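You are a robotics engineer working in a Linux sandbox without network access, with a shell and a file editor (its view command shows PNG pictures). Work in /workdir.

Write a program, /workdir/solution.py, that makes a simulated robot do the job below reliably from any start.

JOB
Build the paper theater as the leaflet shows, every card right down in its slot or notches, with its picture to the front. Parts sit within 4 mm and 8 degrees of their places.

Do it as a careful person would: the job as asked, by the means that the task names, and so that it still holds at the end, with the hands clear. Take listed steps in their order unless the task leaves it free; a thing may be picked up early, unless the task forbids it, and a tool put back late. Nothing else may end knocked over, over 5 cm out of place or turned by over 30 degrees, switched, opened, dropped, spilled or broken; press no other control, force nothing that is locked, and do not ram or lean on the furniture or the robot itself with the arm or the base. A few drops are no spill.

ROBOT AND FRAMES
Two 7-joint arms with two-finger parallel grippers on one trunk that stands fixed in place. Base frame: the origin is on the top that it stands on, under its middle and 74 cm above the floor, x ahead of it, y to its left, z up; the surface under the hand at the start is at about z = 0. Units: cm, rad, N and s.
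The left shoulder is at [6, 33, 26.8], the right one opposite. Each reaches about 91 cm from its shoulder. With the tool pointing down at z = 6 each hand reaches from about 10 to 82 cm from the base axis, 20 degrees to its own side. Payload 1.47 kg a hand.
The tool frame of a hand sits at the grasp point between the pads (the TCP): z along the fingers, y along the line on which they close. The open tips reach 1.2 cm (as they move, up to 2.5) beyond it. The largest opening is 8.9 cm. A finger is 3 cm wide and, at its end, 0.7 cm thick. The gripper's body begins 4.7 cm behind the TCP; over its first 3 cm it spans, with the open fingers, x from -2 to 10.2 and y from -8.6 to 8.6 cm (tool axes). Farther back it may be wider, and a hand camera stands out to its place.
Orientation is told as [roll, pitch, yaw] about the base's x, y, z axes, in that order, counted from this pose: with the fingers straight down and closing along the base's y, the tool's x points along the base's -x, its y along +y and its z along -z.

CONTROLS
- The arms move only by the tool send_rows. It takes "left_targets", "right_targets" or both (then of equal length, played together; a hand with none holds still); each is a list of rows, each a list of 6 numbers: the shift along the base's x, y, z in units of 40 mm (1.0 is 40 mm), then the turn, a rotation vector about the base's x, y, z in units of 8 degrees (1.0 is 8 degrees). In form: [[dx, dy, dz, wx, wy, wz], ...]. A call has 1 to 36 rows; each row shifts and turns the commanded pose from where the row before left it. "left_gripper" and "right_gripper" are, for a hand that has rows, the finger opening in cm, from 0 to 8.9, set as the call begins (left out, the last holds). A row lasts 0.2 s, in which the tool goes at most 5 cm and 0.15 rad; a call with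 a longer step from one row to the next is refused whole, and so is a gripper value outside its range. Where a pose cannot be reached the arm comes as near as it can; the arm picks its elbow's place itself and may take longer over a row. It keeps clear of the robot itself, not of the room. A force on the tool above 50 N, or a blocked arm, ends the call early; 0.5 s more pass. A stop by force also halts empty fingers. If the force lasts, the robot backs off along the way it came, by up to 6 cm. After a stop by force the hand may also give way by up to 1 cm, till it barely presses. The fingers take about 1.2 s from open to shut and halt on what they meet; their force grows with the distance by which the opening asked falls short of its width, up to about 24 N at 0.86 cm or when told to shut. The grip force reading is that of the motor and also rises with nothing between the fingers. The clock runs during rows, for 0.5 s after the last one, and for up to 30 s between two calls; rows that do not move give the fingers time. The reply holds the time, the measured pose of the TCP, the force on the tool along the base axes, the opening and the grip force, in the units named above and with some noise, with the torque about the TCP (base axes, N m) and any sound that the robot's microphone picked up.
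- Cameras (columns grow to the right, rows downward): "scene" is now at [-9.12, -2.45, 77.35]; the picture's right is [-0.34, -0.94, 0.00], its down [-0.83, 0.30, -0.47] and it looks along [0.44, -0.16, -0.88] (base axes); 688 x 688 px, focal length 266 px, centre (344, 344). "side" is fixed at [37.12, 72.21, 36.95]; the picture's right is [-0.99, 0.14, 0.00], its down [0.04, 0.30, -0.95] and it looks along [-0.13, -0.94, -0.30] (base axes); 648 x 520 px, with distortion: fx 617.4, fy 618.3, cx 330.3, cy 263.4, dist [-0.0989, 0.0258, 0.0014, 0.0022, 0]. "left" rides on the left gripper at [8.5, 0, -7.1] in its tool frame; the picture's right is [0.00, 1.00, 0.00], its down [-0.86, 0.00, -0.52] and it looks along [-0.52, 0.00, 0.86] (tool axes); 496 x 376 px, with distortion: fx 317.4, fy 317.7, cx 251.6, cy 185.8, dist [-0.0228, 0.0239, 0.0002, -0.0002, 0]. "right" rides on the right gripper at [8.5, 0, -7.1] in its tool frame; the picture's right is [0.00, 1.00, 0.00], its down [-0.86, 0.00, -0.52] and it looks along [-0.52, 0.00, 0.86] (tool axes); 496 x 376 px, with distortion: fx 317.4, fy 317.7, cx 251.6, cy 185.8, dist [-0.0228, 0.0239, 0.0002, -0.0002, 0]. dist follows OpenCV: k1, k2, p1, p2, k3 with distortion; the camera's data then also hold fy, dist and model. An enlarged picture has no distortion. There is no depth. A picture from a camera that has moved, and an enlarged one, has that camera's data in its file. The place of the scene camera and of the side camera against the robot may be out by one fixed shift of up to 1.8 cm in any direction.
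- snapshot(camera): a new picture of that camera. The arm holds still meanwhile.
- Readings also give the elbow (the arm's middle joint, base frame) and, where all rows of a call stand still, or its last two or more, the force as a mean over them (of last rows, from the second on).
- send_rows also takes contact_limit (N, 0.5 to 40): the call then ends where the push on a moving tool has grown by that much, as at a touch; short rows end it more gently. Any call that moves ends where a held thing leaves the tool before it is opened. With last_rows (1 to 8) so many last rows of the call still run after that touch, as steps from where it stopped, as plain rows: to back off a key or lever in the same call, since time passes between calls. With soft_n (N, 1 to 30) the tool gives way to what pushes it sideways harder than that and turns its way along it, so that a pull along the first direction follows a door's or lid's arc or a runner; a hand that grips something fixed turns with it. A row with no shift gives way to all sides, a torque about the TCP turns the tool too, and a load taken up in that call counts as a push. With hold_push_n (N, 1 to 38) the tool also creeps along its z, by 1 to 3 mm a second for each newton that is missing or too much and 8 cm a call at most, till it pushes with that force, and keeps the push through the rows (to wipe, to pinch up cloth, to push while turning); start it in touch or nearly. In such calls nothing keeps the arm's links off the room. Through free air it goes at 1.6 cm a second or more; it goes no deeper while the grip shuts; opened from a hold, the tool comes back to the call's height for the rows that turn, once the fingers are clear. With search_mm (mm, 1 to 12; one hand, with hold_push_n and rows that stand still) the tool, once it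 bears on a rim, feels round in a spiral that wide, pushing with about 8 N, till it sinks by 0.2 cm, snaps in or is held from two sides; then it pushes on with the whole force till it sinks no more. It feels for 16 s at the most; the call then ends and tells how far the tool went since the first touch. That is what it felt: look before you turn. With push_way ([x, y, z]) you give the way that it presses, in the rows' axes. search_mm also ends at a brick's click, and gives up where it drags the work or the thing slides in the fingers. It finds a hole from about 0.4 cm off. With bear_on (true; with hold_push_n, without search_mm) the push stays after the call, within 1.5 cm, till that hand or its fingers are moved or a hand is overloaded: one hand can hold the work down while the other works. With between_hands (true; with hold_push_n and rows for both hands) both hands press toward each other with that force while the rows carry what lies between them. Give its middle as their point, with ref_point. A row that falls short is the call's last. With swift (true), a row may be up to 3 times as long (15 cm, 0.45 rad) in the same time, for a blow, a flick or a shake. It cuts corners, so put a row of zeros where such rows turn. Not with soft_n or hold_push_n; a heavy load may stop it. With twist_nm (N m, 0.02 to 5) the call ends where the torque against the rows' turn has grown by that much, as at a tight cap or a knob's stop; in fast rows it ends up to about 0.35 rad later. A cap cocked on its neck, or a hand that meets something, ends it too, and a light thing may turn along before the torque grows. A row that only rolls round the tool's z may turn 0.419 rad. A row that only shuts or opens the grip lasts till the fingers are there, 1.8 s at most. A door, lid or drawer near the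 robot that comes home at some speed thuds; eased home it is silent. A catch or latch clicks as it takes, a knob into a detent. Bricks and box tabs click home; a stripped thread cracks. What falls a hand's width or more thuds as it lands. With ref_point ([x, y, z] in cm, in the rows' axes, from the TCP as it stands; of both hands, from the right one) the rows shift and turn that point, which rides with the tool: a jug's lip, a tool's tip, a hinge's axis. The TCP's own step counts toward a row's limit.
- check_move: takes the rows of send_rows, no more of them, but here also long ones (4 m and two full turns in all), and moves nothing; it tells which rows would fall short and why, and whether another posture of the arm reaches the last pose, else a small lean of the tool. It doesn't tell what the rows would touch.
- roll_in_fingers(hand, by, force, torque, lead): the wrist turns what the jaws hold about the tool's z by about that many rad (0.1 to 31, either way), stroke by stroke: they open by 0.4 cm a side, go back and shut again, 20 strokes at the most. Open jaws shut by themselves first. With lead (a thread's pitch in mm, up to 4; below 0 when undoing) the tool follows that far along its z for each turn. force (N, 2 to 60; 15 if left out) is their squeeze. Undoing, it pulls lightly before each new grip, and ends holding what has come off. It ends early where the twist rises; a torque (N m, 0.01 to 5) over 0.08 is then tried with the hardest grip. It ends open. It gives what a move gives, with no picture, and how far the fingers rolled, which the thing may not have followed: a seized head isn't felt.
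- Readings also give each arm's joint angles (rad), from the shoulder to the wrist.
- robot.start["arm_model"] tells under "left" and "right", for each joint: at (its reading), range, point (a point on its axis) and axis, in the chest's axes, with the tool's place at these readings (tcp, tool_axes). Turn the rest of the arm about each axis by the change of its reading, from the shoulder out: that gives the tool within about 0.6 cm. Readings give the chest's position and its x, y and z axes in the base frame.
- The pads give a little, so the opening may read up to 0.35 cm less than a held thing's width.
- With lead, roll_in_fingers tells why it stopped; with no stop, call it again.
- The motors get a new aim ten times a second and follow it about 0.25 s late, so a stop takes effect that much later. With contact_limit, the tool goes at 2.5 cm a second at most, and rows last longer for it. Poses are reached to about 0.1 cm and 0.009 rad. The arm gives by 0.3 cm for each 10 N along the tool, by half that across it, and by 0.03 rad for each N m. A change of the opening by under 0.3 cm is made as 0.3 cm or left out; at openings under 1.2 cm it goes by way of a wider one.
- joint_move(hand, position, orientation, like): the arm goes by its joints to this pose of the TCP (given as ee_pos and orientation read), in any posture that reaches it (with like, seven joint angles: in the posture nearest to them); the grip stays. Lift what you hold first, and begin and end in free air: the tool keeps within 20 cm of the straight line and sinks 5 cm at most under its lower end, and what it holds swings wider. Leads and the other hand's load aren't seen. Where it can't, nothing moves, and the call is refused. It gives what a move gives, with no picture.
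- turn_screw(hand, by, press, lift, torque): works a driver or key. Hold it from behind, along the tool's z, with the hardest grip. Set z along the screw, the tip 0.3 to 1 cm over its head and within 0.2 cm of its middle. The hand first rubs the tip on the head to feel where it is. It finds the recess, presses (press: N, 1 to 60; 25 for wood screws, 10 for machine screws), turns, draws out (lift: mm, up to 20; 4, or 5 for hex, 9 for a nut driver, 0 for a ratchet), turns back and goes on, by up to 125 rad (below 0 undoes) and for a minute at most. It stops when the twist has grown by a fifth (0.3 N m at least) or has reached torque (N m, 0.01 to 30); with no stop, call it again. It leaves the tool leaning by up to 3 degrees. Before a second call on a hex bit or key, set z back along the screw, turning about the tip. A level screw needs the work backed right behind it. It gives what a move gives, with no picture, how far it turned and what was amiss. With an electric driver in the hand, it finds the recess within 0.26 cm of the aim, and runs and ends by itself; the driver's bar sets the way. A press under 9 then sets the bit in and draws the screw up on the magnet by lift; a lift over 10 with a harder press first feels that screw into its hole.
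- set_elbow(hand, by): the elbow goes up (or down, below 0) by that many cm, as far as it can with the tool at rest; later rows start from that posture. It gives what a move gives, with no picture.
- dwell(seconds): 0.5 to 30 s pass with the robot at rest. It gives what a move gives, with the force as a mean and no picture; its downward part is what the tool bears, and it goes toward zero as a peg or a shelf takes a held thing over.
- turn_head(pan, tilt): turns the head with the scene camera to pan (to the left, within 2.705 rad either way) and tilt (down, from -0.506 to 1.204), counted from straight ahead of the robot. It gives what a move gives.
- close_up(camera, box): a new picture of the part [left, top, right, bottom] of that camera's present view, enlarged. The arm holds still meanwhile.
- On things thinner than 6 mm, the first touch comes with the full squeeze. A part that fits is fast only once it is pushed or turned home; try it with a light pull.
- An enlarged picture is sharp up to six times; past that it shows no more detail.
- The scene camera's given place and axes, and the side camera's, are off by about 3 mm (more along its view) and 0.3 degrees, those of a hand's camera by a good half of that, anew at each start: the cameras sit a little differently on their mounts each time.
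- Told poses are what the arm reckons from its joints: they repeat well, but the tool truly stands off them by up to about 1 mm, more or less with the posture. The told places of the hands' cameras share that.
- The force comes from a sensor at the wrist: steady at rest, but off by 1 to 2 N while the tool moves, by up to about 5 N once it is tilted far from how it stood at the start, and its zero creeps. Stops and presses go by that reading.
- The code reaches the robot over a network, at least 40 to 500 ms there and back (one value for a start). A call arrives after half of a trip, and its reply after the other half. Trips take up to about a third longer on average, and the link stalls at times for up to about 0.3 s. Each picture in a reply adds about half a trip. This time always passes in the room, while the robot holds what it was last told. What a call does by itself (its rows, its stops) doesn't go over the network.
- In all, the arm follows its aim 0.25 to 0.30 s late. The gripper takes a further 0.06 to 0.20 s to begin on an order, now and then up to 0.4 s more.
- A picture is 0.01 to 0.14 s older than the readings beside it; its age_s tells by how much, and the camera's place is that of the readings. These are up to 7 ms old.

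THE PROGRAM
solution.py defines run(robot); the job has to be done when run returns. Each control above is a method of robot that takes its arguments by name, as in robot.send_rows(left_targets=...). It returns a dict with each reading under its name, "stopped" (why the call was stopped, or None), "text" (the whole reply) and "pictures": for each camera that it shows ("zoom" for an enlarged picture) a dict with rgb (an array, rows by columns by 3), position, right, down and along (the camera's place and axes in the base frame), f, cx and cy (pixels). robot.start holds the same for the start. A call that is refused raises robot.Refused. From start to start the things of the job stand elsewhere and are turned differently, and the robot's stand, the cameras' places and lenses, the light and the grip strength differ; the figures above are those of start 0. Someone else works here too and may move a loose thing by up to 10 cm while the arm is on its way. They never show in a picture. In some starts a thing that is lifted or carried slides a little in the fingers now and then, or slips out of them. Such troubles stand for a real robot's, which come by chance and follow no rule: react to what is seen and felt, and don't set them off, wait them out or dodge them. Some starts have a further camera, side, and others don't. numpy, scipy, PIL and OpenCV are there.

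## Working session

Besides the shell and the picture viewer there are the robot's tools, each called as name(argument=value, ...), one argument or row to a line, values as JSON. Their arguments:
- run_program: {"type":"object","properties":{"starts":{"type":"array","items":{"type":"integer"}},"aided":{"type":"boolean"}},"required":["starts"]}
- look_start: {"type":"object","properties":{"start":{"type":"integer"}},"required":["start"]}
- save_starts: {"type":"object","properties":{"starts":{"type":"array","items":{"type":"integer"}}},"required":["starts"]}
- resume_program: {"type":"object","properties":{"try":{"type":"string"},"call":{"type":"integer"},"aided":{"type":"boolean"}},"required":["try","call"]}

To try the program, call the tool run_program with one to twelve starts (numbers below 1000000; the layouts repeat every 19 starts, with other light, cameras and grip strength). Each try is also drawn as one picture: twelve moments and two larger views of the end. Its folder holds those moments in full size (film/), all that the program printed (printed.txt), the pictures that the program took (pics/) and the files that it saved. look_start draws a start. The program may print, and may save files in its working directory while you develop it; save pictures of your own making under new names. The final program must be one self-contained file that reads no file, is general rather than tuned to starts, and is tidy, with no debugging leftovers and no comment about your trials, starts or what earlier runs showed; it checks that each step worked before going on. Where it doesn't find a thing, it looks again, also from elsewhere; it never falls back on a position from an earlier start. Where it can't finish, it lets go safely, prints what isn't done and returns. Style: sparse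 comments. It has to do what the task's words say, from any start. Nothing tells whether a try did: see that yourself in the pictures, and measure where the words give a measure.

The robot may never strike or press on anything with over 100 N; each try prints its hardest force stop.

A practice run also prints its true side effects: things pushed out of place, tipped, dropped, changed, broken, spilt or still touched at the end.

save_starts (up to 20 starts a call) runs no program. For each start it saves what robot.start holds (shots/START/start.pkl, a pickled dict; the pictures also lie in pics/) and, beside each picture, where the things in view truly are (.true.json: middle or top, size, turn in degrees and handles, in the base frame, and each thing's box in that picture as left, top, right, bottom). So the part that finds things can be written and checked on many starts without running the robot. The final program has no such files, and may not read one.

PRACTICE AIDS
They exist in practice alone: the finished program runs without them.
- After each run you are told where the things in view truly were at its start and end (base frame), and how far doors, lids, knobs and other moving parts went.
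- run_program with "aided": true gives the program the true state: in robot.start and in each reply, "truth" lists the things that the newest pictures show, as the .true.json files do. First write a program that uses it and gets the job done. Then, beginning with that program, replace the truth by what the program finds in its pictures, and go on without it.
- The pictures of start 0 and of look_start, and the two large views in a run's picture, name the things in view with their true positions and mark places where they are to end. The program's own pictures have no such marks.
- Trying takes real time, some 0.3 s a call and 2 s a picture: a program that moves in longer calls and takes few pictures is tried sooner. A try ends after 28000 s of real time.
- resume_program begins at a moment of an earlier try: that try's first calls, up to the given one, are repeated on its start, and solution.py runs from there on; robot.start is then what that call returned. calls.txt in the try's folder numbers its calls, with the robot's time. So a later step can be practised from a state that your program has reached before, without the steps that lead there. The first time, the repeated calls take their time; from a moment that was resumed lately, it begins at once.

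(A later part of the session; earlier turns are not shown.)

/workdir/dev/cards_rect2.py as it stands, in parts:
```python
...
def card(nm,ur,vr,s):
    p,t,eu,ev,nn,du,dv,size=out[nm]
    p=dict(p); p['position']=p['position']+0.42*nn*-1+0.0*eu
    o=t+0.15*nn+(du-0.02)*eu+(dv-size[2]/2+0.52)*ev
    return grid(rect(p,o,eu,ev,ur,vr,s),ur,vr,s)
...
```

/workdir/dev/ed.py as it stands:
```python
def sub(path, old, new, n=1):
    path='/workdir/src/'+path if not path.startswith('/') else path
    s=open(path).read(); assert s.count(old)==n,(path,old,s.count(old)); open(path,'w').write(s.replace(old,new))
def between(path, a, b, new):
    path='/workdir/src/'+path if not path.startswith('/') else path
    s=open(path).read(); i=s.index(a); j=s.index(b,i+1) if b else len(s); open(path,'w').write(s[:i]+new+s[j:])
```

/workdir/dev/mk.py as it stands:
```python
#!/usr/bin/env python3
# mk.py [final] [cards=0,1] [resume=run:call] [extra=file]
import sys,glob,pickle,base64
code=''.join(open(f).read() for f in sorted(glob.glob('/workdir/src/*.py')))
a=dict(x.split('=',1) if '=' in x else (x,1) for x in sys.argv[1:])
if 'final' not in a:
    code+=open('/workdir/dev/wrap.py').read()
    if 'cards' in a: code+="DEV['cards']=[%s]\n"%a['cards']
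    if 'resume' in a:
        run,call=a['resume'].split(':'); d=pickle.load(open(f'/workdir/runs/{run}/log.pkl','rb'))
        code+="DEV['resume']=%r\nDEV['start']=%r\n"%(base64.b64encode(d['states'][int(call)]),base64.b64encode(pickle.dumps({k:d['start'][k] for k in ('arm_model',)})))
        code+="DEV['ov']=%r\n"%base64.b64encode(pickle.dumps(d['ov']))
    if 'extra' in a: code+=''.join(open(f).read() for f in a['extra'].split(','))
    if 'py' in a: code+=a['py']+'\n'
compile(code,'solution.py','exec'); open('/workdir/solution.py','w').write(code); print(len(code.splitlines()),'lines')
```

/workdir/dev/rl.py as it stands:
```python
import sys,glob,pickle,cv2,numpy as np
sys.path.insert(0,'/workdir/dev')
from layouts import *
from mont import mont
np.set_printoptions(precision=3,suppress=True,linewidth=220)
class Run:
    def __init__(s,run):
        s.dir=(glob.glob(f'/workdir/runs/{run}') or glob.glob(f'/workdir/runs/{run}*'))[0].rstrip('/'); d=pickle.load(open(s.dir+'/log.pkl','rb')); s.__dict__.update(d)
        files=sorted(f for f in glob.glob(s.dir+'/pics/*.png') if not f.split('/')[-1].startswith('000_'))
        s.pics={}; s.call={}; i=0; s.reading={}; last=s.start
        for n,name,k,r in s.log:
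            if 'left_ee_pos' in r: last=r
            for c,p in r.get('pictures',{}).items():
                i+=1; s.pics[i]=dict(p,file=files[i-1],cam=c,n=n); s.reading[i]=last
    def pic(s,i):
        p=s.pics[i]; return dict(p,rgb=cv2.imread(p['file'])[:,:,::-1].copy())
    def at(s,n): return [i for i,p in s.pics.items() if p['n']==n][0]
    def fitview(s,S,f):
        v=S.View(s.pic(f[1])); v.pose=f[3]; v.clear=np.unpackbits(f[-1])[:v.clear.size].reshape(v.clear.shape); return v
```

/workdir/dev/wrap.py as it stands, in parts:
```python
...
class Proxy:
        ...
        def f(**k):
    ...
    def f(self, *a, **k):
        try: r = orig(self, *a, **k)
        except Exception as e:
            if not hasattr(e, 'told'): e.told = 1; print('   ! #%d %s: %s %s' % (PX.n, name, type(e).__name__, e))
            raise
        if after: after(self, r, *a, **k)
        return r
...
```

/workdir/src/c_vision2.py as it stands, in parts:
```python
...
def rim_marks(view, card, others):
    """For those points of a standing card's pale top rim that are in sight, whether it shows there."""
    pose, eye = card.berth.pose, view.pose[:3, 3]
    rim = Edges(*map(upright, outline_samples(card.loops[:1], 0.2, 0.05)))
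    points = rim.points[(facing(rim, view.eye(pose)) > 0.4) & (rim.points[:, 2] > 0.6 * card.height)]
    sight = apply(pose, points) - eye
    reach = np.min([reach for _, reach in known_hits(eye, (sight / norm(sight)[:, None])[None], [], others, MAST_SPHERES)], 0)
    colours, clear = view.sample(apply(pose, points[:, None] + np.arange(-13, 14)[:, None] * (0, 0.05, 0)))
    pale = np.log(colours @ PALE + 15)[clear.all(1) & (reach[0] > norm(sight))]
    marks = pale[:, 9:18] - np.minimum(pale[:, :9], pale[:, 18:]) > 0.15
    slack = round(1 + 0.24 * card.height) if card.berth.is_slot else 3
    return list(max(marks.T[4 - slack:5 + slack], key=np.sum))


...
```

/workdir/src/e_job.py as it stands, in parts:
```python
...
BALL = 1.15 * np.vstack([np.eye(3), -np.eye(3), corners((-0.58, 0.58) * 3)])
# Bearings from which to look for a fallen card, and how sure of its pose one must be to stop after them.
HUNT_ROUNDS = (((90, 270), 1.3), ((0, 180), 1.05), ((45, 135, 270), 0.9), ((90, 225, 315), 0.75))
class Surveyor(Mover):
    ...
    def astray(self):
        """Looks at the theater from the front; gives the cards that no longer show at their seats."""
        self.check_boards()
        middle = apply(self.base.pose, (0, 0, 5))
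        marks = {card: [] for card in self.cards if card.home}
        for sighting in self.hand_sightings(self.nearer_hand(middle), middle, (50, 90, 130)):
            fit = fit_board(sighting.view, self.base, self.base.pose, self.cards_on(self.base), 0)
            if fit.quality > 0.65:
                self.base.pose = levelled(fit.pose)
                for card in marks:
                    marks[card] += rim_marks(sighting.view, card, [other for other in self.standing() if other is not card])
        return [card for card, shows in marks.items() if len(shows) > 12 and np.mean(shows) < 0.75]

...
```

```bash
cd /workdir && export OMP_NUM_THREADS=1 OPENBLAS_NUM_THREADS=1 && ls runs | tail -20 && ls runs/034_start1/pics | wc -l && sed -n 1,48p src/c_vision2.py && time python3 dev/t_insp2.py
```

```text
030_start3
030_start5
030_start8
031_start5
032_start5
033_start1
033_start10
033_start2
033_start7
033_start8
033_start9
034_start1
034_start11
034_start12
034_start14
034_start15
034_start16
034_start17
035_start1
036_start16
246


# ---------------------------------------------------------------- finding a fallen card

SLOT_KIND, HIDING_KIND = 4, 5
CELL = 0.35
IN_PLANE = np.array([1, 0.1, 1, 0.1, 1, 0.1])
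GRID = np.array([144, 144, 60])


def sight_lines(view):
    """Unit vectors along every second pixel's line of sight."""
    rows, columns = np.mgrid[:view.rgb.shape[0]:2, :view.rgb.shape[1]:2]
    flat = (np.stack([columns, rows], -1) - view.centre) / view.focal
    flat = cv2.undistortPoints(flat.reshape(-1, 1, 2), np.eye(3), np.array(view.lens, float)).reshape(flat.shape)
    lines = np.insert(flat, 2, 1, axis=-1) @ view.pose[:3, :3].T
    return (lines / norm(lines)[..., None]).astype(np.float32)


def over_slots(board, local, half_width):
    return np.any([(np.abs(local[..., 0] - u) < half + half_width - MOUTH) & (np.abs(local[..., 1] - v) < half_width)
                   for u, v, half in board.slots], 0)


def known_hits(eye, lines, boards, cards, spheres):
    """For the table (kind 0), each board (1 to 3) and all else that is known: how far lines of sight go to it."""
    yield 0, -eye[2] / np.minimum(lines[..., 2], -1e-3)
    for kind, board in enumerate(boards, 1):
        local, origin = lines @ board.pose[:3, :3] + 1e-9, apply(inverse(board.pose), eye)
        box = np.array([(-board.half_size[0], -board.half_size[1], 0), (*board.half_size, board.top)])
        ends = (box - origin)[:, None, None] / local
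        near, far = ends.min(0).max(-1), ends.max(0).min(-1)
        reach = np.where(near < far, near, np.inf)
        yield kind, reach
        yield SLOT_KIND, np.where(over_slots(board, origin + near[..., None] * local, MOUTH), reach - 0.01, np.inf)
    for card in cards:
        local, origin = lines @ card.berth.pose[:3, :3] + 1e-9, apply(inverse(card.berth.pose), eye)
        widened = cv2.dilate(np.pad(card.mask, 5), np.ones((5, 5)))
        for side in np.linspace(-1, 1, 5) * (0.25 + 0.02 * card.height):
            reach = (side - origin[1]) / local[..., 1]
            pixels = ((origin + reach[..., None] * local)[..., ::2] * 10 + (105, 5)).astype(np.float32)
            yield HIDING_KIND, np.where(cv2.remap(widened, pixels, None, cv2.INTER_NEAREST) & (reach > 0), reach, np.inf)
    for *centre, radius in spheres[norm(spheres[:, :3] - eye) > spheres[:, 3] + 3]:
        along = lines @ (centre - eye)
        inside = radius ** 2 + along ** 2 - norm(centre - eye) ** 2
        yield HIDING_KIND, np.where((inside > 0) & (along > 0), along - np.sqrt(np.abs(inside)), np.inf)


night sky      0.99 | 0.15 0.20 0.29 0.29
hill           1.00 | 0.15 0.22 0.68 0.33
pine tree      0.98 | 0.90 0.68 0.47 0.28
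cottage        0.97 | 0.39 0.17 0.38 0.33
hedgehog       0.98 | 0.44 0.49 0.73 0.56
toadstool      0.96 | 0.51 0.37 0.54 0.54
fence          0.81 | 0.78 0.72 0.81 0.73
night sky      1.00 | nan nan 0.60 0.58
hill           1.00 | 0.16 0.30 0.58 0.35
pine tree      1.00 | 1.00 1.00 0.45 0.16
cottage        1.00 | 0.58 0.43 0.68 0.35
hedgehog       0.96 | 0.34 0.46 0.68 0.54
toadstool      nan | nan nan nan nan
fence          0.79 | 0.77 0.76 0.81 0.76
stage arch     0.98 | 0.71 0.49 0.56 0.57
left rail      0.94 | 0.53 0.35 0.66 0.65
right rail     0.91 | 0.57 0.38 0.71 0.69
moon hanger    0.98 | 0.09 0.07 0.32 0.32
cloud hanger   0.98 | 0.08 0.10 0.35 0.36
real	0m10.050s
user	0m9.903s
sys	0m0.141s
```

```bash
cd /workdir && cat src/c_vision.py
```

```text
# ---------------------------------------------------------------- pictures

WOOD = np.array([2.5, -1.5, -0.25], np.float32)
PALE = np.array([1.3, 0.3, 0.3], np.float32)
MOUTH = 0.195
CARD_PLANE = turn(x=np.pi / 2)


class View:
    """A picture, its camera, and the parts of it that known things hide."""

    def __init__(self, picture):
        self.rgb = picture["rgb"].astype(np.float32)
        self.pose = np.eye(4)
        self.pose[:3] = np.column_stack([picture[key] for key in ("right", "down", "along", "position")])
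        self.focal = np.array([picture["f"], picture.get("fy", picture["f"])])
        self.centre = np.array([picture["cx"], picture["cy"]]) - 0.5
        self.lens = picture.get("dist", np.zeros(5))
        self.clear = np.pad(np.ones(np.subtract(self.rgb.shape[:2], 4), np.uint8), 2)

    def project(self, points):
        local = apply(inverse(self.pose), points)
        flat = np.clip(local[..., :2] / np.maximum(local[..., 2:], 0.1), -4, 4)
        k1, k2, p1, p2, _ = self.lens
        square = (flat ** 2).sum(-1, keepdims=True)
        bent = flat * (1 + k1 * square + k2 * square ** 2 + 2 * (flat @ (p2, p1))[..., None]) + square * (p2, p1)
        return bent * self.focal + self.centre

    def sample(self, points):
        """The colours at a grid of points, and which of them are in plain sight."""
        pixels = self.project(points).astype(np.float32)
        return (cv2.remap(self.rgb, pixels, None, cv2.INTER_LINEAR),
                cv2.remap(self.clear, pixels, None, cv2.INTER_NEAREST) > 0)

    def eye(self, pose):
        """The camera's place in another frame."""
        return apply(inverse(pose), self.pose[:3, 3])

    def pixel(self, pose):
        return norm(self.eye(pose)) / self.focal[0]

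    def behind(self, solids):
        """This view without the parts that convex solids hide."""
        view = copy.copy(self)
        view.clear = self.clear.copy()
        if len(solids):
            for pixels in np.clip(self.project(np.array(solids)), -3000, 3000).astype(np.int32):
                hull = cv2.convexHull(pixels)
                cv2.fillConvexPoly(view.clear, hull, 0)
                cv2.polylines(view.clear, [hull], True, 0, 4)
        return view


def hand_solids(tool, opening, count=None):
    return [apply(tool, corners(box)) for box in hand_boxes(opening)[:count]]


def card_solids(card, pose, floor=0.0, lean=0.02):
    """Convex pieces that cover a card above a height, with room for a slight lean."""
    solids = np.array([corners((a, b, -1, 1, max(low, floor), high)) for a, b, low, high in card.strips if high > floor])
    solids[..., 1] *= HALF_THICK + lean * solids[..., 2]
    return list(apply(pose, solids))


def tint_share(view, card, pose):
    """How much of a card's face shows the card's main hue, and how much of the face is in sight."""
    colours, clear = view.sample(apply(pose, card.inside[card.inside[:, 2] > 0.3 * card.height])[None])
    hue, saturation, _ = cv2.cvtColor(colours / 255, cv2.COLOR_RGB2HSV)[0].T
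    alike = (np.abs(wrap(np.radians(hue - card.hue))) < deg(22)) & (saturation > 0.15)
    return (alike & clear[0]).sum() / (clear.sum() + 1), clear.mean()


def shows_a_picture(view, card, pose):
    """Whether the face turned to the camera is many-coloured; the backs are plain."""
    face = upright(np.stack(np.meshgrid(np.arange(200) / 10 - 10, np.arange(150) / 10), -1),
                   math.copysign(HALF_THICK, view.eye(pose)[1]))
    colours, clear = view.sample(apply(pose, face))
    inner = cv2.erode(card.mask * clear, np.ones((5, 5)), borderValue=0) > 0
    if inner.sum() < 100:
        return None
    off = np.log(colours[inner] + 8)
    off -= np.median(off, axis=0)
    return bool(np.percentile(norm(off - off.mean(1, keepdims=True)), 93) > 0.105)


Edges = namedtuple("Edges", "points normals")
Fit = namedtuple("Fit", "pose quality count")


def flat_edges(loops, z, step, margin=0.0):
    points, normals = outline_samples(loops, step, margin)
    return Edges(np.insert(points, 2, z, axis=1), np.insert(normals, 2, 0, axis=1))


def joined(parts):
    return Edges(*(np.vstack(column) for column in zip(*parts)))


def chosen(edges, which):
    return Edges(edges.points[which], edges.normals[which])


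def facing(edges, eye):
    """How squarely the side faces at these edges are turned to the eye."""
    sight = eye - edges.points
    return (sight * edges.normals).sum(1) / norm(sight)


def board_edges(board, eye):
    """A board's outline and its slots' rims; the normals point away from the wood."""
    a, b = board.half_size
    outline = flat_edges([[(-a, -b), (a, -b), (a, b), (-a, b)]], board.top, 0.6, 0.8)
    side_shows = facing(outline, eye)
    outline.points[side_shows > 0.3, 2] = 0
    outline = chosen(outline, (side_shows < 0.03) | (side_shows > 0.3))
    rims = [[(u - half + 0.07, v - MOUTH), (u - half + 0.07, v + MOUTH),
             (u + half - 0.07, v + MOUTH), (u + half - 0.07, v - MOUTH)] for u, v, half in board.slots]
    return joined([outline, flat_edges(rims, board.top, 0.7, 0.15)])


def rim_edges(cards):
    """Both sides of the top rims of those cards that make up the theater's frame."""
    parts = []
    for card, local in cards:
        if local[2, 3] + card.height > 13:
            points = outline_samples(card.loops, 0.5, 0.3)[0]
            top = points[points[:, 1] > card.height - 0.01]
            parts += [Edges(apply(local, upright(top, side * HALF_THICK)), np.tile(side * local[:3, 1], (len(top), 1)))
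                      for side in (-1, 1)]
    return joined(parts)


def card_edges(card, eye):
    """A card's outline in its own plane: that of the near face, and of the far one where it shows."""
    edges = flat_edges(card.loops, math.copysign(HALF_THICK, eye[2]), 0.08 * math.sqrt(card.half_width + card.height), 0.06)
    far = chosen(edges, facing(edges, eye) > 0.35)
    return joined([edges, Edges(far.points * (1, 1, -1), far.normals)])


def edge_strength(view, pose, edges, offsets, inside, blur=1.0):
    """How sharply the colour changes at offsets along the normals; inside is the colour that must fall."""
    points = apply(pose, edges.points[:, None] + offsets[:, None] * edges.normals[:, None])
    along = (np.cross(edges.normals, (0, 0, 0.08)) @ pose[:3, :3].T)[:, None]
    colours, clear = view.sample(points)
    colours = (colours + view.sample(points + along)[0] + view.sample(points - along)[0]) / 3
    pixel = view.pixel(pose) / (offsets[1] - offsets[0])
    width = max(0.7 * pixel, blur)
    slope = gaussian_filter1d(colours, width, axis=1, order=1, mode="nearest") * math.hypot(width, pixel)
    level = (colours[clear].mean() if clear.any() else 0) + 30
    return (norm(slope) if inside is None else -slope @ inside) / (0.06 * level) * clear, clear


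def levers(edges, eye):
    """How far each edge seems to move along its normal for small shifts and turns of its frame."""
    sight = eye - edges.points
    normals = edges.normals.copy()
    normals[:, 2] = -(normals * sight).sum(1) / sight[:, 2]
    return np.hstack([normals, np.cross(edges.points, normals)])


def vote(view, pose, edges, inside, reach, swing):
    """The pose, within a reach and a swing in the edges' plane, at which most of them show."""
    lever = levers(edges, view.eye(pose))[:, [0, 1, 5]]
    arm = np.abs(lever[:, 2]).max()
    grain = max(reach, swing * arm / 1.5) / 12
    count = math.ceil((1.5 * reach + swing * arm) / (grain / 2)) + 2
    strength, clear = edge_strength(view, pose, edges, np.arange(-count, count + 1) * grain / 2, inside, 1.5)
    strength = maximum_filter1d(np.tanh(strength / 2.5), 3, axis=1)
    strength = np.where(clear, strength, strength[clear].mean() if clear.any() else 0)
    spans = [np.linspace(-span, span, 1 + 2 * math.ceil(span * scale / grain))
             for span, scale in ((reach, 1), (reach, 1), (swing, arm))]
    moves = np.stack(np.meshgrid(*spans), -1).reshape(-1, 3)
    places = np.rint(moves @ lever.T / (grain / 2)).astype(int) + count
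    scores = strength[np.arange(len(lever)), places].sum(1) - norm(moves * (1, 1, arm)) / reach
    return pose @ planar(*moves[scores.argmax()])


def nearest_edges(view, pose, edges, inside, reach):
    """The edges in sight, how far off their places they show, and which of them show at all."""
    offsets = np.linspace(-1.25 * reach, 1.25 * reach, 41)
    strength, clear = edge_strength(view, pose, edges, offsets, inside)
    seen = clear.all(1)
    strength = strength[seen]
    peaks = (strength[:, 1:-1] > strength[:, :-2]) & (strength[:, 1:-1] >= strength[:, 2:])
    best = (peaks * strength[:, 1:-1] * short_of((offsets[1:-1] / (1.3 * reach)) ** 2, 1)).argmax(1)
    rows = np.arange(len(best))
    before, at, after = (strength[rows, best + k] for k in range(3))
    between = np.clip(0.5 * (before - after) / np.minimum(before - 2 * at + after, -1e-6), -0.5, 0.5)
    off = offsets[best + 1] + between * (offsets[1] - offsets[0])
    return chosen(edges, seen), off, peaks[rows, best] & (at > 0.45) & (np.abs(off) < reach)


def robust_solve(lever, off, scale, prior, so_far):
    """Least squares in which outliers count for little and the whole move is pulled toward zero."""
    move = np.zeros(lever.shape[1])
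    pull = 1 / np.square(prior)
    for _ in range(6):
        weights = 1 / (scale ** 2 + (off - lever @ move) ** 2)
        move = np.linalg.solve((lever.T * weights) @ lever + np.diag(pull), lever.T @ (weights * off) - pull * so_far)
    return move


def refine(view, pose, edges, inside, prior):
    """Fits edges closely; the quality is the share of those in sight that show at their places."""
    slack = 0.1 + 0.5 * view.pixel(pose)
    total = np.zeros(6)
    for reach in (2.2 * slack, 1.6 * slack, 1.4 * slack):
        seen, off, shows = nearest_edges(view, pose, edges, inside, reach)
        lever = levers(seen, view.eye(pose))
        move = robust_solve(lever[shows], off[shows], 0.4 * reach, prior, total)
        total += move
        pose = pose @ nudge(move)
    good = shows & (np.abs(off - lever @ move) < slack)
    across = np.abs(seen.normals[:, 0]) > 0.7
    return Fit(pose, min((good[part].sum() + 2) / (part.sum() + 2) for part in (across, ~across)), good.sum())


def without_cards(view, board, pose, cards):
    return view.behind([solid for card, local in cards for solid in card_solids(card, pose @ local, board.top - local[2, 3])])


def fit_board(view, board, pose, cards, reach):
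    """Fits a board near a pose; cards are (card, pose on the board) for those that stand on it."""
    def model(at):
        # With both rails on, the frame hides the base and is fitted in its stead.
        if sum(local[2, 3] > board.top for _, local in cards) > 1:
            return view, at, rim_edges(cards), PALE
        return without_cards(view, board, at, cards), at, board_edges(board, view.eye(at)), WOOD

    def fit_from(at, span):
        while span > 0.3:
            at = vote(*model(at), span, span / 14)
            span /= 4
        return refine(*model(at), (0.1, 0.1, 0.5 if from_head else 0.001 * eye[2], 1e-4, 1e-4, 0.01))

    eye = view.eye(pose)
    from_head = eye[2] > 60
    heights = (0, -1.2, 1.2) if from_head and reach else (0,)
    return max((fit_from(pose @ shift(*height * eye / eye[2]), reach) for height in heights), key=lambda fit: fit.quality)


def fit_card(view, card, pose, reach, swing):
    """Fits a card's outline in the plane in which it is expected."""
    middle = shift(y=card.height / 2)
    plane = pose @ CARD_PLANE
    edges = card_edges(card, view.eye(plane))
    about_middle = edges._replace(points=edges.points - middle[:3, 3])
    while reach > 0.2:
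        plane = vote(view, plane @ middle, about_middle, None, reach, swing) @ inverse(middle)
        reach, swing = reach / 3.5, swing / 3.5
    fit = refine(view, plane, edges, None, (0.3, 0.3, 1, 1e-4, 1e-4, 0.05))
    sight = view.eye(fit.pose @ middle)
    onto_plane = shift(*-(inverse(plane) @ fit.pose)[2, 3] * sight / sight[2])
    return fit._replace(pose=fit.pose @ onto_plane @ inverse(CARD_PLANE))


def camera_fix(views, board, pose):
    """From views of a bare board all round: the camera's error on its mount, the board's pose, the scatter."""
    fix, total = np.eye(4), np.zeros(12)
    prior = np.repeat([0.25, 0.003, 1, 1e-4], 3)
    prior[8], prior[11] = 1e-3, 0.1
    for reach in (0.9, 0.5, 0.3, 0.2, 0.2):
        rows, offs, seen_count = [], [], 0
        for told in views:
            view = copy.copy(told)
            view.pose = told.pose @ fix
            seen, off, shows = nearest_edges(view, pose, board_edges(board, view.eye(pose)), WOOD, reach)
            lever = levers(seen, view.eye(pose))[shows]
            to_camera = inverse(view.pose) @ pose
            normals = lever[:, :3] @ to_camera[:3, :3].T
            rows.append(np.hstack([-normals, -np.cross(apply(to_camera, seen.points[shows]), normals), lever]))
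            offs.append(off[shows])
            seen_count += len(off)
        rows, offs = np.vstack(rows), np.concatenate(offs)
        move = robust_solve(rows, offs, 0.4 * reach, prior, total)
        total += move
        fix, pose = fix @ nudge(move[:6]), pose @ nudge(move[6:])
    good = np.abs(offs - rows @ move) < 0.12
    return fix, Fit(levelled(pose), good.sum() / (seen_count + 1), good.sum())


def woodiness(view, points):
    """From -1 to 1, how much a grid of points shows the colour of wood; 0 where they are hidden."""
    colours, clear = view.sample(points)
    red, blue = colours[..., 0], colours[..., 2]
    return (np.clip(((red - blue) / (red + blue + 5) - 0.14) / 0.06, -1, 1) * clear).astype(np.float32)


def is_a_slot_off(view, board, pose, cards):
    """Whether the wood goes on beyond the front or the back of a board at this pose."""
    view, (a, b) = without_cards(view, board, pose, cards), board.half_size
    strips = [[[(u, v, z) for u in np.linspace(1 - a, a - 1, 20)] for z in (0, board.top)] for v in (-b - 1.3, b + 1.3)]
    return any(woodiness(view, apply(pose, strip)).min(0).mean() > 0.6 for strip in strips)


def board_guesses(view, board, middle, span, count):
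    """Poses round a middle at which a patch of wood of a board's size shows."""
    cell, half = 0.5, 30
    x, y = (centre + np.arange(-extent, extent + cell, cell) for centre, extent in zip(middle, np.add(span, half * cell)))
    wood = woodiness(view, np.stack(np.broadcast_arrays(x[None], y[:, None], board.top), -1))
    grid = np.stack(np.meshgrid(*[np.arange(-half, half + 1) * cell] * 2), -1)
    yaws = np.radians(np.arange(0, 180, 5))
    scores = []
    for yaw in yaws:
        out = (np.abs(grid @ turn(z=yaw)[:2, :2]) - board.half_size).max(-1)
        template = 0.3 * (out < 0) + 0.7 * ((out < 0) & (out > -2)) - 1.0 * ((out > 0) & (out < 2))
        scores.append(cv2.matchTemplate(wood, (template / np.abs(template).sum()).astype(np.float32), cv2.TM_CCORR))
    scores = np.array(scores)
    for _ in range(count):
        k, row, column = np.unravel_index(scores.argmax(), scores.shape)
        if scores[k, row, column] < 0.2:
            return
        yield planar(x[column + half], y[row + half], yaws[k])
        scores[np.abs(wrap(2 * (yaws - yaws[k]))) < 1.2, max(row - 12, 0):row + 13, max(column - 12, 0):column + 13] = -1
```

```bash
cd /workdir && export OMP_NUM_THREADS=1 OPENBLAS_NUM_THREADS=1 && cp -r src bak/src_v9 && python3 - <<'E'
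import sys; sys.path.insert(0,'dev')
from ed import *
sub('c_vision2.py',"""(rim.points[:, 2] > 0.6 * card.height)]
""","""(rim.points[:, 2] > max(0.6 * card.height, 3.3))]
    if not len(points):
        return []
""")
E
python3 dev/t_insp2.py; python3 - <<'E'
import sys; sys.path.insert(0,'dev')
from rl import *
R=Run('034_start1')
print([(f[1],f[2],f[3]) for f in R.fits if f[0]=='insp'])
E
```

```text
night sky      0.99 | 0.15 0.20 0.29 0.29
hill           1.00 | 0.15 0.22 0.68 0.33
pine tree      0.98 | 0.90 0.68 0.47 0.28
cottage        0.97 | 0.39 0.17 0.38 0.33
hedgehog       0.98 | 0.44 0.49 0.73 0.56
toadstool      0.96 | 0.51 0.37 0.54 0.54
fence          0.82 | 0.91 1.00 0.87 0.82
night sky      1.00 | nan nan 0.60 0.58
hill           1.00 | 0.16 0.30 0.58 0.35
pine tree      1.00 | 1.00 1.00 0.45 0.16
cottage        1.00 | 0.58 0.43 0.68 0.35
hedgehog       0.96 | 0.34 0.46 0.68 0.54
toadstool      nan | nan nan nan nan
fence          0.84 | 0.95 1.00 0.85 0.83
stage arch     0.98 | 0.71 0.49 0.56 0.57
left rail      0.99 | 0.56 0.38 0.68 0.65
right rail     0.99 | 0.57 0.33 0.73 0.69
moon hanger    0.98 | 0.09 0.07 0.32 0.32
cloud hanger   0.98 | 0.08 0.10 0.35 0.36
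[(84, 'fence', 'head'), (85, 'fence', 90), (86, 'fence', 50), (87, 'fence', 130), (88, 'fence', 270), (114, 'cloud hanger', 'head'), (115, 'cloud hanger', 90), (116, 'cloud hanger', 50), (117, 'cloud hanger', 130), (118, 'cloud hanger', 270)]
```

```bash
cd /workdir && export OMP_NUM_THREADS=1 OPENBLAS_NUM_THREADS=1 && python3 - <<'E'
import sys; sys.path.insert(0,'dev')
from ed import *
sub('e_job.py',"""        marks = {card: [] for card in self.cards if card.home}
""","""        marks = {card: [] for card in self.cards if card.home and card.name not in PALE_FACED}
""")
sub('e_job.py',"""# Bearings from which to look""","""PALE_FACED = ("fence",)
# Bearings from which to look""")
E
python3 dev/mk.py && python3 -c "import solution" && grep -n PALE_FACED solution.py && cat dev/wrap.py dev/x_drop.py
```

```text
2553 lines
1760:PALE_FACED = ("fence",)
1952:        marks = {card: [] for card in self.cards if card.home and card.name not in PALE_FACED}


# ======== development wrapper (not part of the final program)
import pickle, traceback, time, base64
np.set_printoptions(precision=3, suppress=True, linewidth=220)
DEV = dict(cards=None, resume=None, extra=None)
class Proxy:
    def __init__(s, robot):
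        s._r = robot; s.start = robot.start; s.Refused = robot.Refused; s.log = []; s.t = 0; s.truth = {}; s.n = 0; s.npic = 0
    def __getattr__(s, name):
        def f(**k):
            s.n += 1
            try: r = getattr(s._r, name)(**k)
            except s.Refused as e:
                print('   REFUSED #%d' % s.n, name, k.get('hand'), np.round(k.get('like', 0), 2), e); s.log.append((s.n, name, k, {'refused': str(e)})); raise
            s.t = r.get('t', s.t)
            s.npic += len(r.get('pictures') or {})
            slim = {a: b for a, b in r.items() if a != 'pictures'}
            slim['pictures'] = {c: {a: b for a, b in p.items() if a != 'rgb'} for c, p in (r.get('pictures') or {}).items()}
            s.log.append((s.n, name, k, slim))
            if r.get('stopped') and 'as much as was asked' not in r['stopped']: print('   STOP #%d' % s.n, name, r['stopped'][:200])
            for key in r:
                if 'out of reach' in key: print('   SHORT #%d' % s.n, r[key][:150])
                if 'sound' in key or 'hear' in key: print('   SOUND #%d' % s.n, key, r[key])
            return r
        return f
def boards(b): return dict(base=b.base, sky=b.holders[0], arch=b.holders[1])
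def fp(p): return '(%.2f %.2f %.2f°)' % (p[0, 3], p[1, 3], math.degrees(yaw_of(p)))
def wrap_method(cls, name, after):
    orig = getattr(cls, name)
    def f(self, *a, **k):
        try: r = orig(self, *a, **k)
        except Exception as e:
            if not hasattr(e, 'told'): e.told = 1; print('   ! #%d %s: %s %s' % (PX.n, name, type(e).__name__, e))
            raise
        if after: after(self, r, *a, **k)
        return r
    setattr(cls, name, f)
_fit_board, _fit_card, _camera_fix = fit_board, fit_card, camera_fix
LAST = {}; FITS = []
def fit_board(view, board, pose, cards, reach):
    r = _fit_board(view, board, pose, cards, reach); LAST['b'] = (r, inverse(pose) @ r.pose, reach)
    FITS.append(('board', PX.npic, [k for k, b in boards(BD).items() if b is board][0], view.pose, pose, [(c.name, l) for c, l in cards], reach, tuple(r), np.packbits(view.clear))); return r
def fit_card(view, card, pose, *a, **k):
    r = _fit_card(view, card, pose, *a, **k); LAST['c'] = r if LAST.get('cn') != PX.n or r.quality > LAST['c'].quality else LAST['c']; LAST['cn'] = PX.n
    FITS.append(('card', PX.npic, card.name, view.pose, pose, a, k, tuple(r), np.packbits(view.clear))); return r
def camera_fix(*a):
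    r = _camera_fix(*a); print('  camera_fix', r[0][:3, 3], rotvec(r[0]) * 1000, fp(r[1].pose), 'q%.2f n%d' % r[1][1:]); return r
def _look(self, r, hand, board, *a, **k):
    f, d, reach = LAST['b']; print('  #%d look %s q%.2f n%d reach %g d%s' % (PX.n, fp(board.pose), f.quality, f.count, reach, fp(d)))
def _show(self, r, *a):
    d = inverse(self.plan.hold) @ self.hold; print('  #%d show q%.2f d' % (PX.n, LAST['c'].quality), d[[0, 2], 3], '%.2f°' % math.degrees(rotvec(d)[1]), 'raw', np.round((inverse(self.rig.tool(self.hand) @ self.plan.hold) @ LAST['c'].pose)[[0, 2], 3], 2))
def _plan(self, p, card, *a):
    LAST['hold'] = p.hold; t = inverse(p.hold)
    print('== %s #%d t%.0f %s cost %.1f lean %.0f u %.1f' % (card.name, PX.n, PX.t, p.hand, p.cost, math.degrees(math.atan2(-t[0, 2], -t[2, 2])), t[0, 3]))
    STATES[PX.n] = snapshot_state(BD)
STATES = {}
def berth_state(b, c, berth):
    if berth is None: return None
    if berth in c.seats + c.rests: return (c.seats + c.rests).index(berth)
    return (b.boards.index(berth.board), berth.local, berth.depth)
def berth_from(b, c, s):
    return None if s is None else (c.seats + c.rests)[s] if isinstance(s, int) else Berth(b.boards[s[0]], s[1], s[2])
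OV = {}
def snapshot_state(b):
    cur = LAST.get('cur', b.cards[0])
    if b.overview is not None and not OV:
        v = b.overview.view
        OV.update(view={k: x for k, x in v.__dict__.items() if k not in ('rgb', 'clear')}, jpg=cv2.imencode('.jpg', v.rgb.astype(np.uint8), [1, 93])[1], boards=[x.pose for x in b.boards], joints={h: b.rig.joints(h) for h in HANDS})
    return pickle.dumps(dict(boards={k: v.pose for k, v in boards(b).items()}, cards=[(berth_state(b, c, c.berth), c.home, c.facing_known) for c in b.cards], mount=b.mount_error, head=b.head_error,
        trail=b.trail, cur=b.cards.index(cur), origin=berth_state(b, cur, b.tried.origin), headview={k: (v if k not in ('rgb', 'clear') else None) for k, v in b.rig.head.__dict__.items()}))
def restore_state(b, blob):
    d = pickle.loads(base64.b64decode(blob)); OV.update(pickle.loads(base64.b64decode(DEV['ov'])))
    v = View(dict(PX.start['pictures']['scene'], rgb=cv2.imdecode(OV['jpg'], 1))); v.__dict__.update(OV['view'])
    for x, p in zip(b.boards, OV['boards']): x.pose = p
    joints = b.rig.joints; b.rig.joints = lambda h: OV['joints'][h]; b.overview = b.sighting(v, np.array([25, 0, 0])); b.rig.joints = joints
    for k, v in d['boards'].items(): boards(b)[k].pose = v
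    for c, (s, home, fk) in zip(b.cards, d['cards']): c.berth, c.home, c.facing_known = berth_from(b, c, s), home, fk
    b.mount_error, b.head_error, b.trail = d['mount'], d['head'], d['trail']
    cur = b.cards[d['cur']]; DEV['first'] = d['cur']; DEV['origin'] = (cur, berth_from(b, cur, d['origin']))
    b.rig.head = View(PX.start['pictures']['scene']); b.rig.head.__dict__.update({k: v for k, v in d['headview'].items() if v is not None})
_line = Rig.line
def line(self, hand, poses, pace=2.5, limit=None, rest=0):
    r = _line(self, hand, poses, pace, limit, rest)
    if pace < 0.3 or not r:
        hold = BD.hold if BD.card is not None else np.eye(4)
        e = inverse(poses[-1] @ hold) @ self.tool(hand) @ hold
        print('    #%d line %s z%.2f err' % (PX.n, 'ok  ' if r else 'STOP', (self.tool(hand) @ hold)[2, 3]), np.round(e[:3, 3], 2), np.round(rotvec(e) * 1000), 'F', self.state[hand + '_ft_force'], self.opening(hand), limit)
    return r
Rig.line = line
_swing = Rig.swing
def swing(self, hand, pose, posture):
    r = _swing(self, hand, pose, posture); d = self.joints(hand) - posture
    if np.abs(d).max() > 0.4: print('    #%d swing posture off' % PX.n, d)
    return r
Rig.swing = swing
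wrap_method(Builder, 'look', _look); wrap_method(Builder, 'show', _show); wrap_method(Planner, 'plan', _plan)
wrap_method(Builder, 'search', lambda s, r, v, b: r and print('  #%d found' % PX.n, b.name, fp(b.pose)))
wrap_method(Builder, 'calibrate', lambda s, r, h: print('  head', h, apply(s.head_error[h], (15, 0, 29)) - (15, 0, 29), rotvec(s.head_error[h]) * 1000))
for _n in ('advance', 'calibrate_mount', 'find'): wrap_method(Builder, _n, None)
wrap_method(Builder, 'feed_in', lambda s, r, *a: print('  fed %.2f' % r))
wrap_method(Builder, 'press_home', lambda s, r, *a: print('  pressed %.2f' % r))
wrap_method(Planner, 'press_plan', lambda s, r, *a: print('  press with', r[0], 'yaw %.0f cost %.1f' % (math.degrees(yaw_of(inverse(r[1]) @ TOOL_DOWN)), r[2].cost)))
def pose_text(card, p): return 'c(%.1f %.1f %.1f) n%s up%s' % (*apply(p, card.centre), np.round(p[:3, 1], 2), np.round(p[:3, 2], 2))
TRUE = {}
def true_text(card):
    key = 'notched rail' if 'rail' in card.name else card.name; ts = [t for t in BD.rig.state.get('truth', []) if t['name'].startswith(key)]
    return ' '.join('T%s y%.0f t%.0f' % (t['centre'], t['yaw'], t['tilt']) for t in ts)
_verdict = Hunt.verdict
def verdict(self, *a):
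    t = time.process_time(); r = _verdict(self, *a)
    print('  #%d verdict n%d r%.2f l%.2f' % (PX.n, len(self.sightings), *r[1:]), pose_text(self.card, r[0]), 'mid', np.round(apply(r[0], (0, 0, self.card.height / 2)), 1), true_text(self.card)); FITS.append(('verdict', PX.npic, self.card.name, r, [s.view.pose for s in self.sightings])); return r
Hunt.verdict = verdict
_recover = Builder.recover
def recover(self, card):
    STATES[PX.n] = snapshot_state(self); print('>> recover %s #%d t%.0f' % (card.name, PX.n, PX.t)); _recover(self, card)
    if card.berth: print('  berth', card.berth.board.name, fp(card.berth.local), card.facing_known)
Builder.recover = recover
def _grasp(self, g):
    if not g.plan: return print('  no grasp')
    h = inverse(g.plan.hold); print('  grasp %s c%.1f lean %.0f tip(%.1f %.1f) pitch %.0f z%s -> %s' % (g.plan.hand, g.cost, math.degrees(math.atan2(-h[0, 2], -h[2, 2])), *apply(h, (0, 0, TIP))[::2], math.degrees(math.asin((inverse(self.pose) @ g.tool)[1, 2])), np.round(g.tool[:3, 2], 2), g.plan.landing.berth and g.plan.landing.berth.board.name))
wrap_method(Salvage, 'grasp', _grasp)
wrap_method(Salvage, 'slide', lambda s, r: print('  slide', r and '%s c%.1f n%d o%.1f lean %.0f edge %.2f to %s' % (r.hand, r.cost, len(r.tools), r.opening, math.degrees(math.acos(min(1, -r.tools[0][2, 2]))), s.terrain.edge, pose_text(s.card, r.motion @ s.pose))))
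wrap_method(Rig, 'wipe', lambda s, r, h, p, f: print('    #%d wiped err' % PX.n, np.round((s.tool(h) - p[-1])[:3, 3], 2), np.round(rotvec(s.tool(h) @ inverse(p[-1])) * 1000), 'F', s.state[h + '_ft_force']))
wrap_method(Builder, 'lay_down', lambda s, r: print('  #%d laid down' % PX.n, s.trail[0]))
wrap_method(Builder, 'shut_on', lambda s, r, c, h, *a: s.tried.poses and print('  #%d shut' % PX.n, r, s.rig.opening(h), s.rig.state[h + '_ft_force']))
wrap_method(Builder, 'survey', lambda s, r: print('  edge %.2f' % table_edge(s.overview)))
_pict = shows_a_picture
def shows_a_picture(view, card, pose):
    r = _pict(view, card, pose); print('    picture', r, 'front toward camera', view.eye(pose)[1] < 0); return r
_marks = rim_marks; MARKS = {}
def rim_marks(view, card, others):
    r = _marks(view, card, others); MARKS.setdefault(card.name, []).extend(r); return r
def _astray(self, r):
    print('  #%d inspected' % PX.n, ' '.join('%s %.2f/%d' % (k.split()[0], np.mean(v or [0]), len(v)) for k, v in MARKS.items()), '! ASTRAY %s' % [c.name for c in r] if r else ''); MARKS.clear()
    if r and 'truth' in self.rig.state: report(self.rig.state['truth'], 'NOW')
wrap_method(Builder, 'astray', _astray)
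def report(truth, tag='TRUTH'):
    b = [t for t in truth if t['name'] == 'theater base']
    if not b: return print('NO BASE IN TRUTH')
    pose = planar(*b[0]['centre'][:2], deg(b[0]['yaw'])); out = []; bad = 0
    mine = BD.base.pose
    if mine is not None and abs(wrap(yaw_of(mine) - yaw_of(pose))) < deg(0.7) and norm((mine - pose)[:2, 3]) < 0.15: pose = planar(*b[0]['centre'][:2], yaw_of(mine))
    for c in BD.cards:
        want = apply(c.seats[0].local, (0, 0, c.height / 2)); key = 'notched rail' if 'rail' in c.name else c.name
        ts = [t for t in truth if t['name'].startswith(key)]
        if not ts: out.append(c.name + ' ?'); continue
        t = min(ts, key=lambda t: norm(apply(inverse(pose), t['centre']) - want)); e = apply(inverse(pose), t['centre']) - want
        a = math.degrees(wrap(deg(t['yaw']) - yaw_of(pose @ c.seats[0].local))); a = (a + 90) % 180 - 90 if 'rail' in c.name else a
        ok = norm(e) < 0.4 and abs(a) < 8 and t['tilt'] < 8; bad += not ok
        out.append('%s%s %.2f %.2f %.2f y%.0f t%d' % ('' if ok else 'BAD ', c.name.split()[0], *e, a, t['tilt']))
    print(tag + ' bad=%d:' % bad, ' | '.join(out))
_init = Builder.__init__
def init(self, robot):
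    global BD
    _init(self, robot); BD = self
    if DEV['resume']:
        restore_state(self, DEV['resume']); self.prepare = lambda: None
Builder.__init__ = init
_advance = Builder.advance
def advance(self, card):
    if card.home or (DEV['cards'] is not None and self.cards.index(card) not in DEV['cards']): return True
    LAST['cur'] = card
    if DEV.get('origin') and DEV['origin'][0] is card: self.tried.origin = DEV.pop('origin')[1] or self.tried.origin
    r = _advance(self, card)
    if r and DEV['extra']: DEV['extra'](self, card)
    return r
Builder.advance = advance
_run = run
def run(robot):
    global PX
    PX = Proxy(robot)
    if DEV['resume'] and 'arm_model' not in robot.start: PX.start = {**pickle.loads(base64.b64decode(DEV['start'])), **{k: v for k, v in robot.start.items() if k != 'pictures'}}
    if DEV['resume']: PX.start = dict(PX.start); PX.start['pictures'] = {'scene': dict(rgb=np.zeros((688, 688, 3), np.uint8), right=[1,0,0], down=[0,1,0], along=[0,0,1], position=[0,0,0], f=1, cx=1, cy=1)}
    t0 = time.process_time(); import sys; out = sys.stdout; sys.stdout = open('log.txt', 'w', buffering=1)
    try: _run(PX)
    except Trouble as e: print('GAVE UP', e)
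    except Exception: traceback.print_exc(file=__import__('sys').stdout)
    finally:
        try:
            BD.head_view(apply(BD.base.pose, corners((-12, 12, -10, 10, 0, 17))), 'left')
            if 'truth' in BD.rig.state: report(BD.rig.state['truth'])
        except Exception: traceback.print_exc(file=__import__('sys').stdout)
        print('END t%.0f calls %d pics %d cpu %.0f' % (PX.t, PX.n, PX.npic, time.process_time() - t0))
        sys.stdout = out; print(' '.join(l[:60].strip() for l in open('log.txt') if l.startswith(('TRUTH bad', 'Not fin', 'Traceback', 'END')))[:200])
        pickle.dump(dict(log=PX.log, states=STATES, ov=OV, fits=FITS, start={k: v for k, v in PX.start.items() if k != 'pictures'}), open('log.pkl', 'wb'))

RNG = np.random.default_rng()
def let_slip(b, toward=None):
    h = b.hand; row = np.zeros(6)
    if toward is not None:
        way = toward[:3, 3] - b.rig.tool(h)[:3, 3]; row[:3] = way / max(norm(way), 8) * RNG.uniform(1, 3.5) / 4
    b.rig.rows(h, [row] * 3, **{h + '_gripper': 0.62}); b.rig.aim[h] = b.rig.tool(h)
    b.rig.rows(h, [np.zeros(6)] * 3); b.rig.fingers(h, 0)
    b.check_grip()
def maybe_drop(b, stage, posture=None):
    if b.card is None or DROPS.get(b.card.name, (None,))[0] != stage: return
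    _, f = DROPS.pop(b.card.name); h = b.hand; print('  HARNESS drop', stage, '%.2f' % f)
    if stage == 'lift':
        lowest = b.planner.gaps(h, b.rig.joints(h)[None], b.load(h))[2][0]
        b.rig.rise(h, (CRUISE - lowest) * (0.45 + 0.55 * f)); return let_slip(b)
    q = b.rig.joints(h); arm = b.planner.arms[h]
    _travel(b, h, q + f * (posture - q)); let_slip(b, arm.tool_poses((q + min(f + 0.2, 1) * (posture - q))[None])[0])
_travel, _clear = Builder.travel, Builder.clear_upward
def travel(self, hand, posture):
    if self.load(hand) is not None:
        maybe_drop(self, 'show' if any(np.allclose(s.posture, posture) for s in self.planner.show_stations(hand, self.load(hand))) else 'base', posture)
    return _travel(self, hand, posture)
def clear_upward(self, hand):
    if self.load(hand) is not None: maybe_drop(self, 'lift')
    return _clear(self, hand)
Builder.travel, Builder.clear_upward = travel, clear_upward
NAMES = [c.name for c in make_kit()[2]]
def random_drops(names, p=(0.4, 0.3, 0.3)): return {n: (RNG.choice(['lift', 'show', 'base'], p=p), RNG.uniform(0, 1)) for n in names}
DROPS = {}
```

```bash
cd /workdir && cat src/d_rig.py; sed -n 362,378p src/e_job.py
```

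```text
# ---------------------------------------------------------------- the robot's controls

ROW_UNIT = np.repeat([4, deg(8)], 3)
ROW_GRAIN = np.repeat([0.01, 0.002], 3)


class Rig:
    """The robot's controls and readings in terms of poses."""

    def __init__(self, robot):
        self.robot = robot
        self.state = dict(robot.start)
        self.aim = {hand: self.tool(hand) for hand in HANDS}
        self.head = None

    def call(self, control, **arguments):
        try:
            reply = getattr(self.robot, control)(**arguments)
        except self.robot.Refused as refusal:
            raise Trouble(f"{control} was refused: {refusal}") from refusal
        self.state.update(reply)
        return reply

    def tool(self, hand):
        pose = shift(*self.state[f"{hand}_ee_pos"])
        pose[:3, :3] = Rotation.from_euler("xyz", self.state[f"{hand}_orientation"]).as_matrix()
        return pose @ TOOL_DOWN

    def joints(self, hand):
        return np.array(self.state[f"{hand}_joint angles"])

    def opening(self, hand):
        return self.state[f"{hand}_opening"]

    def rows(self, hand, rows, **options):
        """Sends rows; tells whether all of them were played."""
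        options = {name: value for name, value in options.items() if value is not None}
        for first in range(0, len(rows), 36):
            options[f"{hand}_targets"] = np.asarray(rows[first:first + 36], float).tolist()
            if self.call("send_rows", **options)["stopped"]:
                return False
        return True

    def steps(self, hand, poses, pace):
        """Rows that go straight from pose to pose, so many cm each, and the poses that they pass."""
        rows, passed = [], [self.aim[hand]]
        for end in poses:
            start = passed[-1]
            way, twist = end[:3, 3] - start[:3, 3], rotvec(end @ inverse(start))
            count = max(1, math.ceil(norm(way) / pace), math.ceil(norm(twist) / min(0.12, 0.06 * pace)))
            path = np.round(np.linspace(0, np.r_[way, twist], count + 1) / ROW_GRAIN) * ROW_GRAIN
            rows.extend(np.diff(path, axis=0) / ROW_UNIT)
            passed += [shift(*start[:3, 3]) @ nudge(move) @ shift(*-start[:3, 3]) @ start for move in path[1:]]
        return rows, passed

    def settle(self, hand, aim):
        """Notes where the arm now aims, which its readings show only roughly; tells whether it is there."""
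        there = are_close(aim, self.tool(hand), 0.6, 0.025)
        self.aim[hand] = aim if there else self.tool(hand)
        return there

    def line(self, hand, poses, pace=2.5, limit=None, rest=0):
        """Goes through poses; tells whether it got through without a touch."""
        rows, passed = self.steps(hand, poses, pace)
        if not self.rows(hand, rows + [np.zeros(6)] * rest, contact_limit=limit):
            tool = self.tool(hand)
            nearest = min(passed, key=lambda pose: norm((pose - tool)[:3, 3]) + 20 * norm(rotvec(inverse(pose) @ tool)))
            self.settle(hand, shift(z=tool[2, 3] - nearest[2, 3]) @ nearest)
            return False
        if not self.settle(hand, passed[-1]):
            raise OutOfReach(f"the {hand} arm fell short")
        return True

    def wipe(self, hand, poses, deeper):
        """From a touch, goes through poses while the arm's own give bears down."""
        self.rows(hand, [np.r_[0, 0, -deeper / 2, 0, 0, 0] / ROW_UNIT] * 2)
        self.rows(hand, self.steps(hand, poses, 0.5)[0], contact_limit=24)
        self.aim[hand] = self.tool(hand)

    def rise(self, hand, by, pace=2.5):
        """Lifts the tool as far as it will go."""
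        with contextlib.suppress(OutOfReach):
            self.line(hand, [shift(z=by) @ self.aim[hand]], pace)

    def fingers(self, hand, opening):
        self.rows(hand, [np.zeros(6)] * 3, **{f"{hand}_gripper": opening})

    def pause(self, hand):
        self.rows(hand, [np.zeros(6)])

    def swing(self, hand, pose, posture):
        """Goes by the joints; tells whether it got there unhindered."""
        angles = Rotation.from_matrix((pose @ TOOL_DOWN)[:3, :3]).as_euler("xyz")
        reply = self.call("joint_move", hand=hand, position=pose[:3, 3].tolist(), orientation=angles.tolist(),
                          like=posture.tolist())
        return self.settle(hand, pose) and not reply["stopped"]

    def felt_a_drop(self):
        return "left the tool" in (self.state.get("stopped") or "")

    def snapshot(self, camera):
        return View(self.call("snapshot", camera=camera)["pictures"][camera])

    def face_the_table(self):
        self.call("turn_head", pan=0.0, tilt=1.0)
        self.head = self.snapshot("scene")

    def close_up(self, points):
        """An enlarged scene picture that takes in some points."""
        pixels = self.head.project(points)
        size = np.array(self.head.rgb.shape[1::-1])
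        half = np.clip(np.ptp(pixels, axis=0).max() / 2, size.min() / 12, size.min() / 2)
        middle = np.clip((pixels.min(0) + pixels.max(0)) / 2, half, size - half)
        box = np.round(np.r_[middle - half, middle + half]).astype(int).tolist()
        return View(self.call("close_up", camera="scene", box=box)["pictures"]["zoom"])
        fingers_in = card.height - apply(inverse(plan.hold), corners(hand_boxes(0)[0]))[:, 2].min()
        try:
            self.descend(hand, berth.pose @ shift(z=fingers_in + 1) @ inverse(plan.hold))
            self.look(hand, berth.board)
            self.descend(hand, berth.pose @ inverse(plan.hold), fingers_in + 0.6)
            if not self.shut_on(card, hand, plan.hold, pick_opening(card)):
                raise Trouble("the fingers did not close on the card")
        except (Moved, OutOfReach):
            raise
        except Trouble:
            self.tried.plans.append(plan)
            card.berth = None
            raise
        self.lift(berth.depth + 0.7)

    def fit_held(self, view, tool):
        """Fits the held card, which may have slid; a fallen one may also face the other way."""
```

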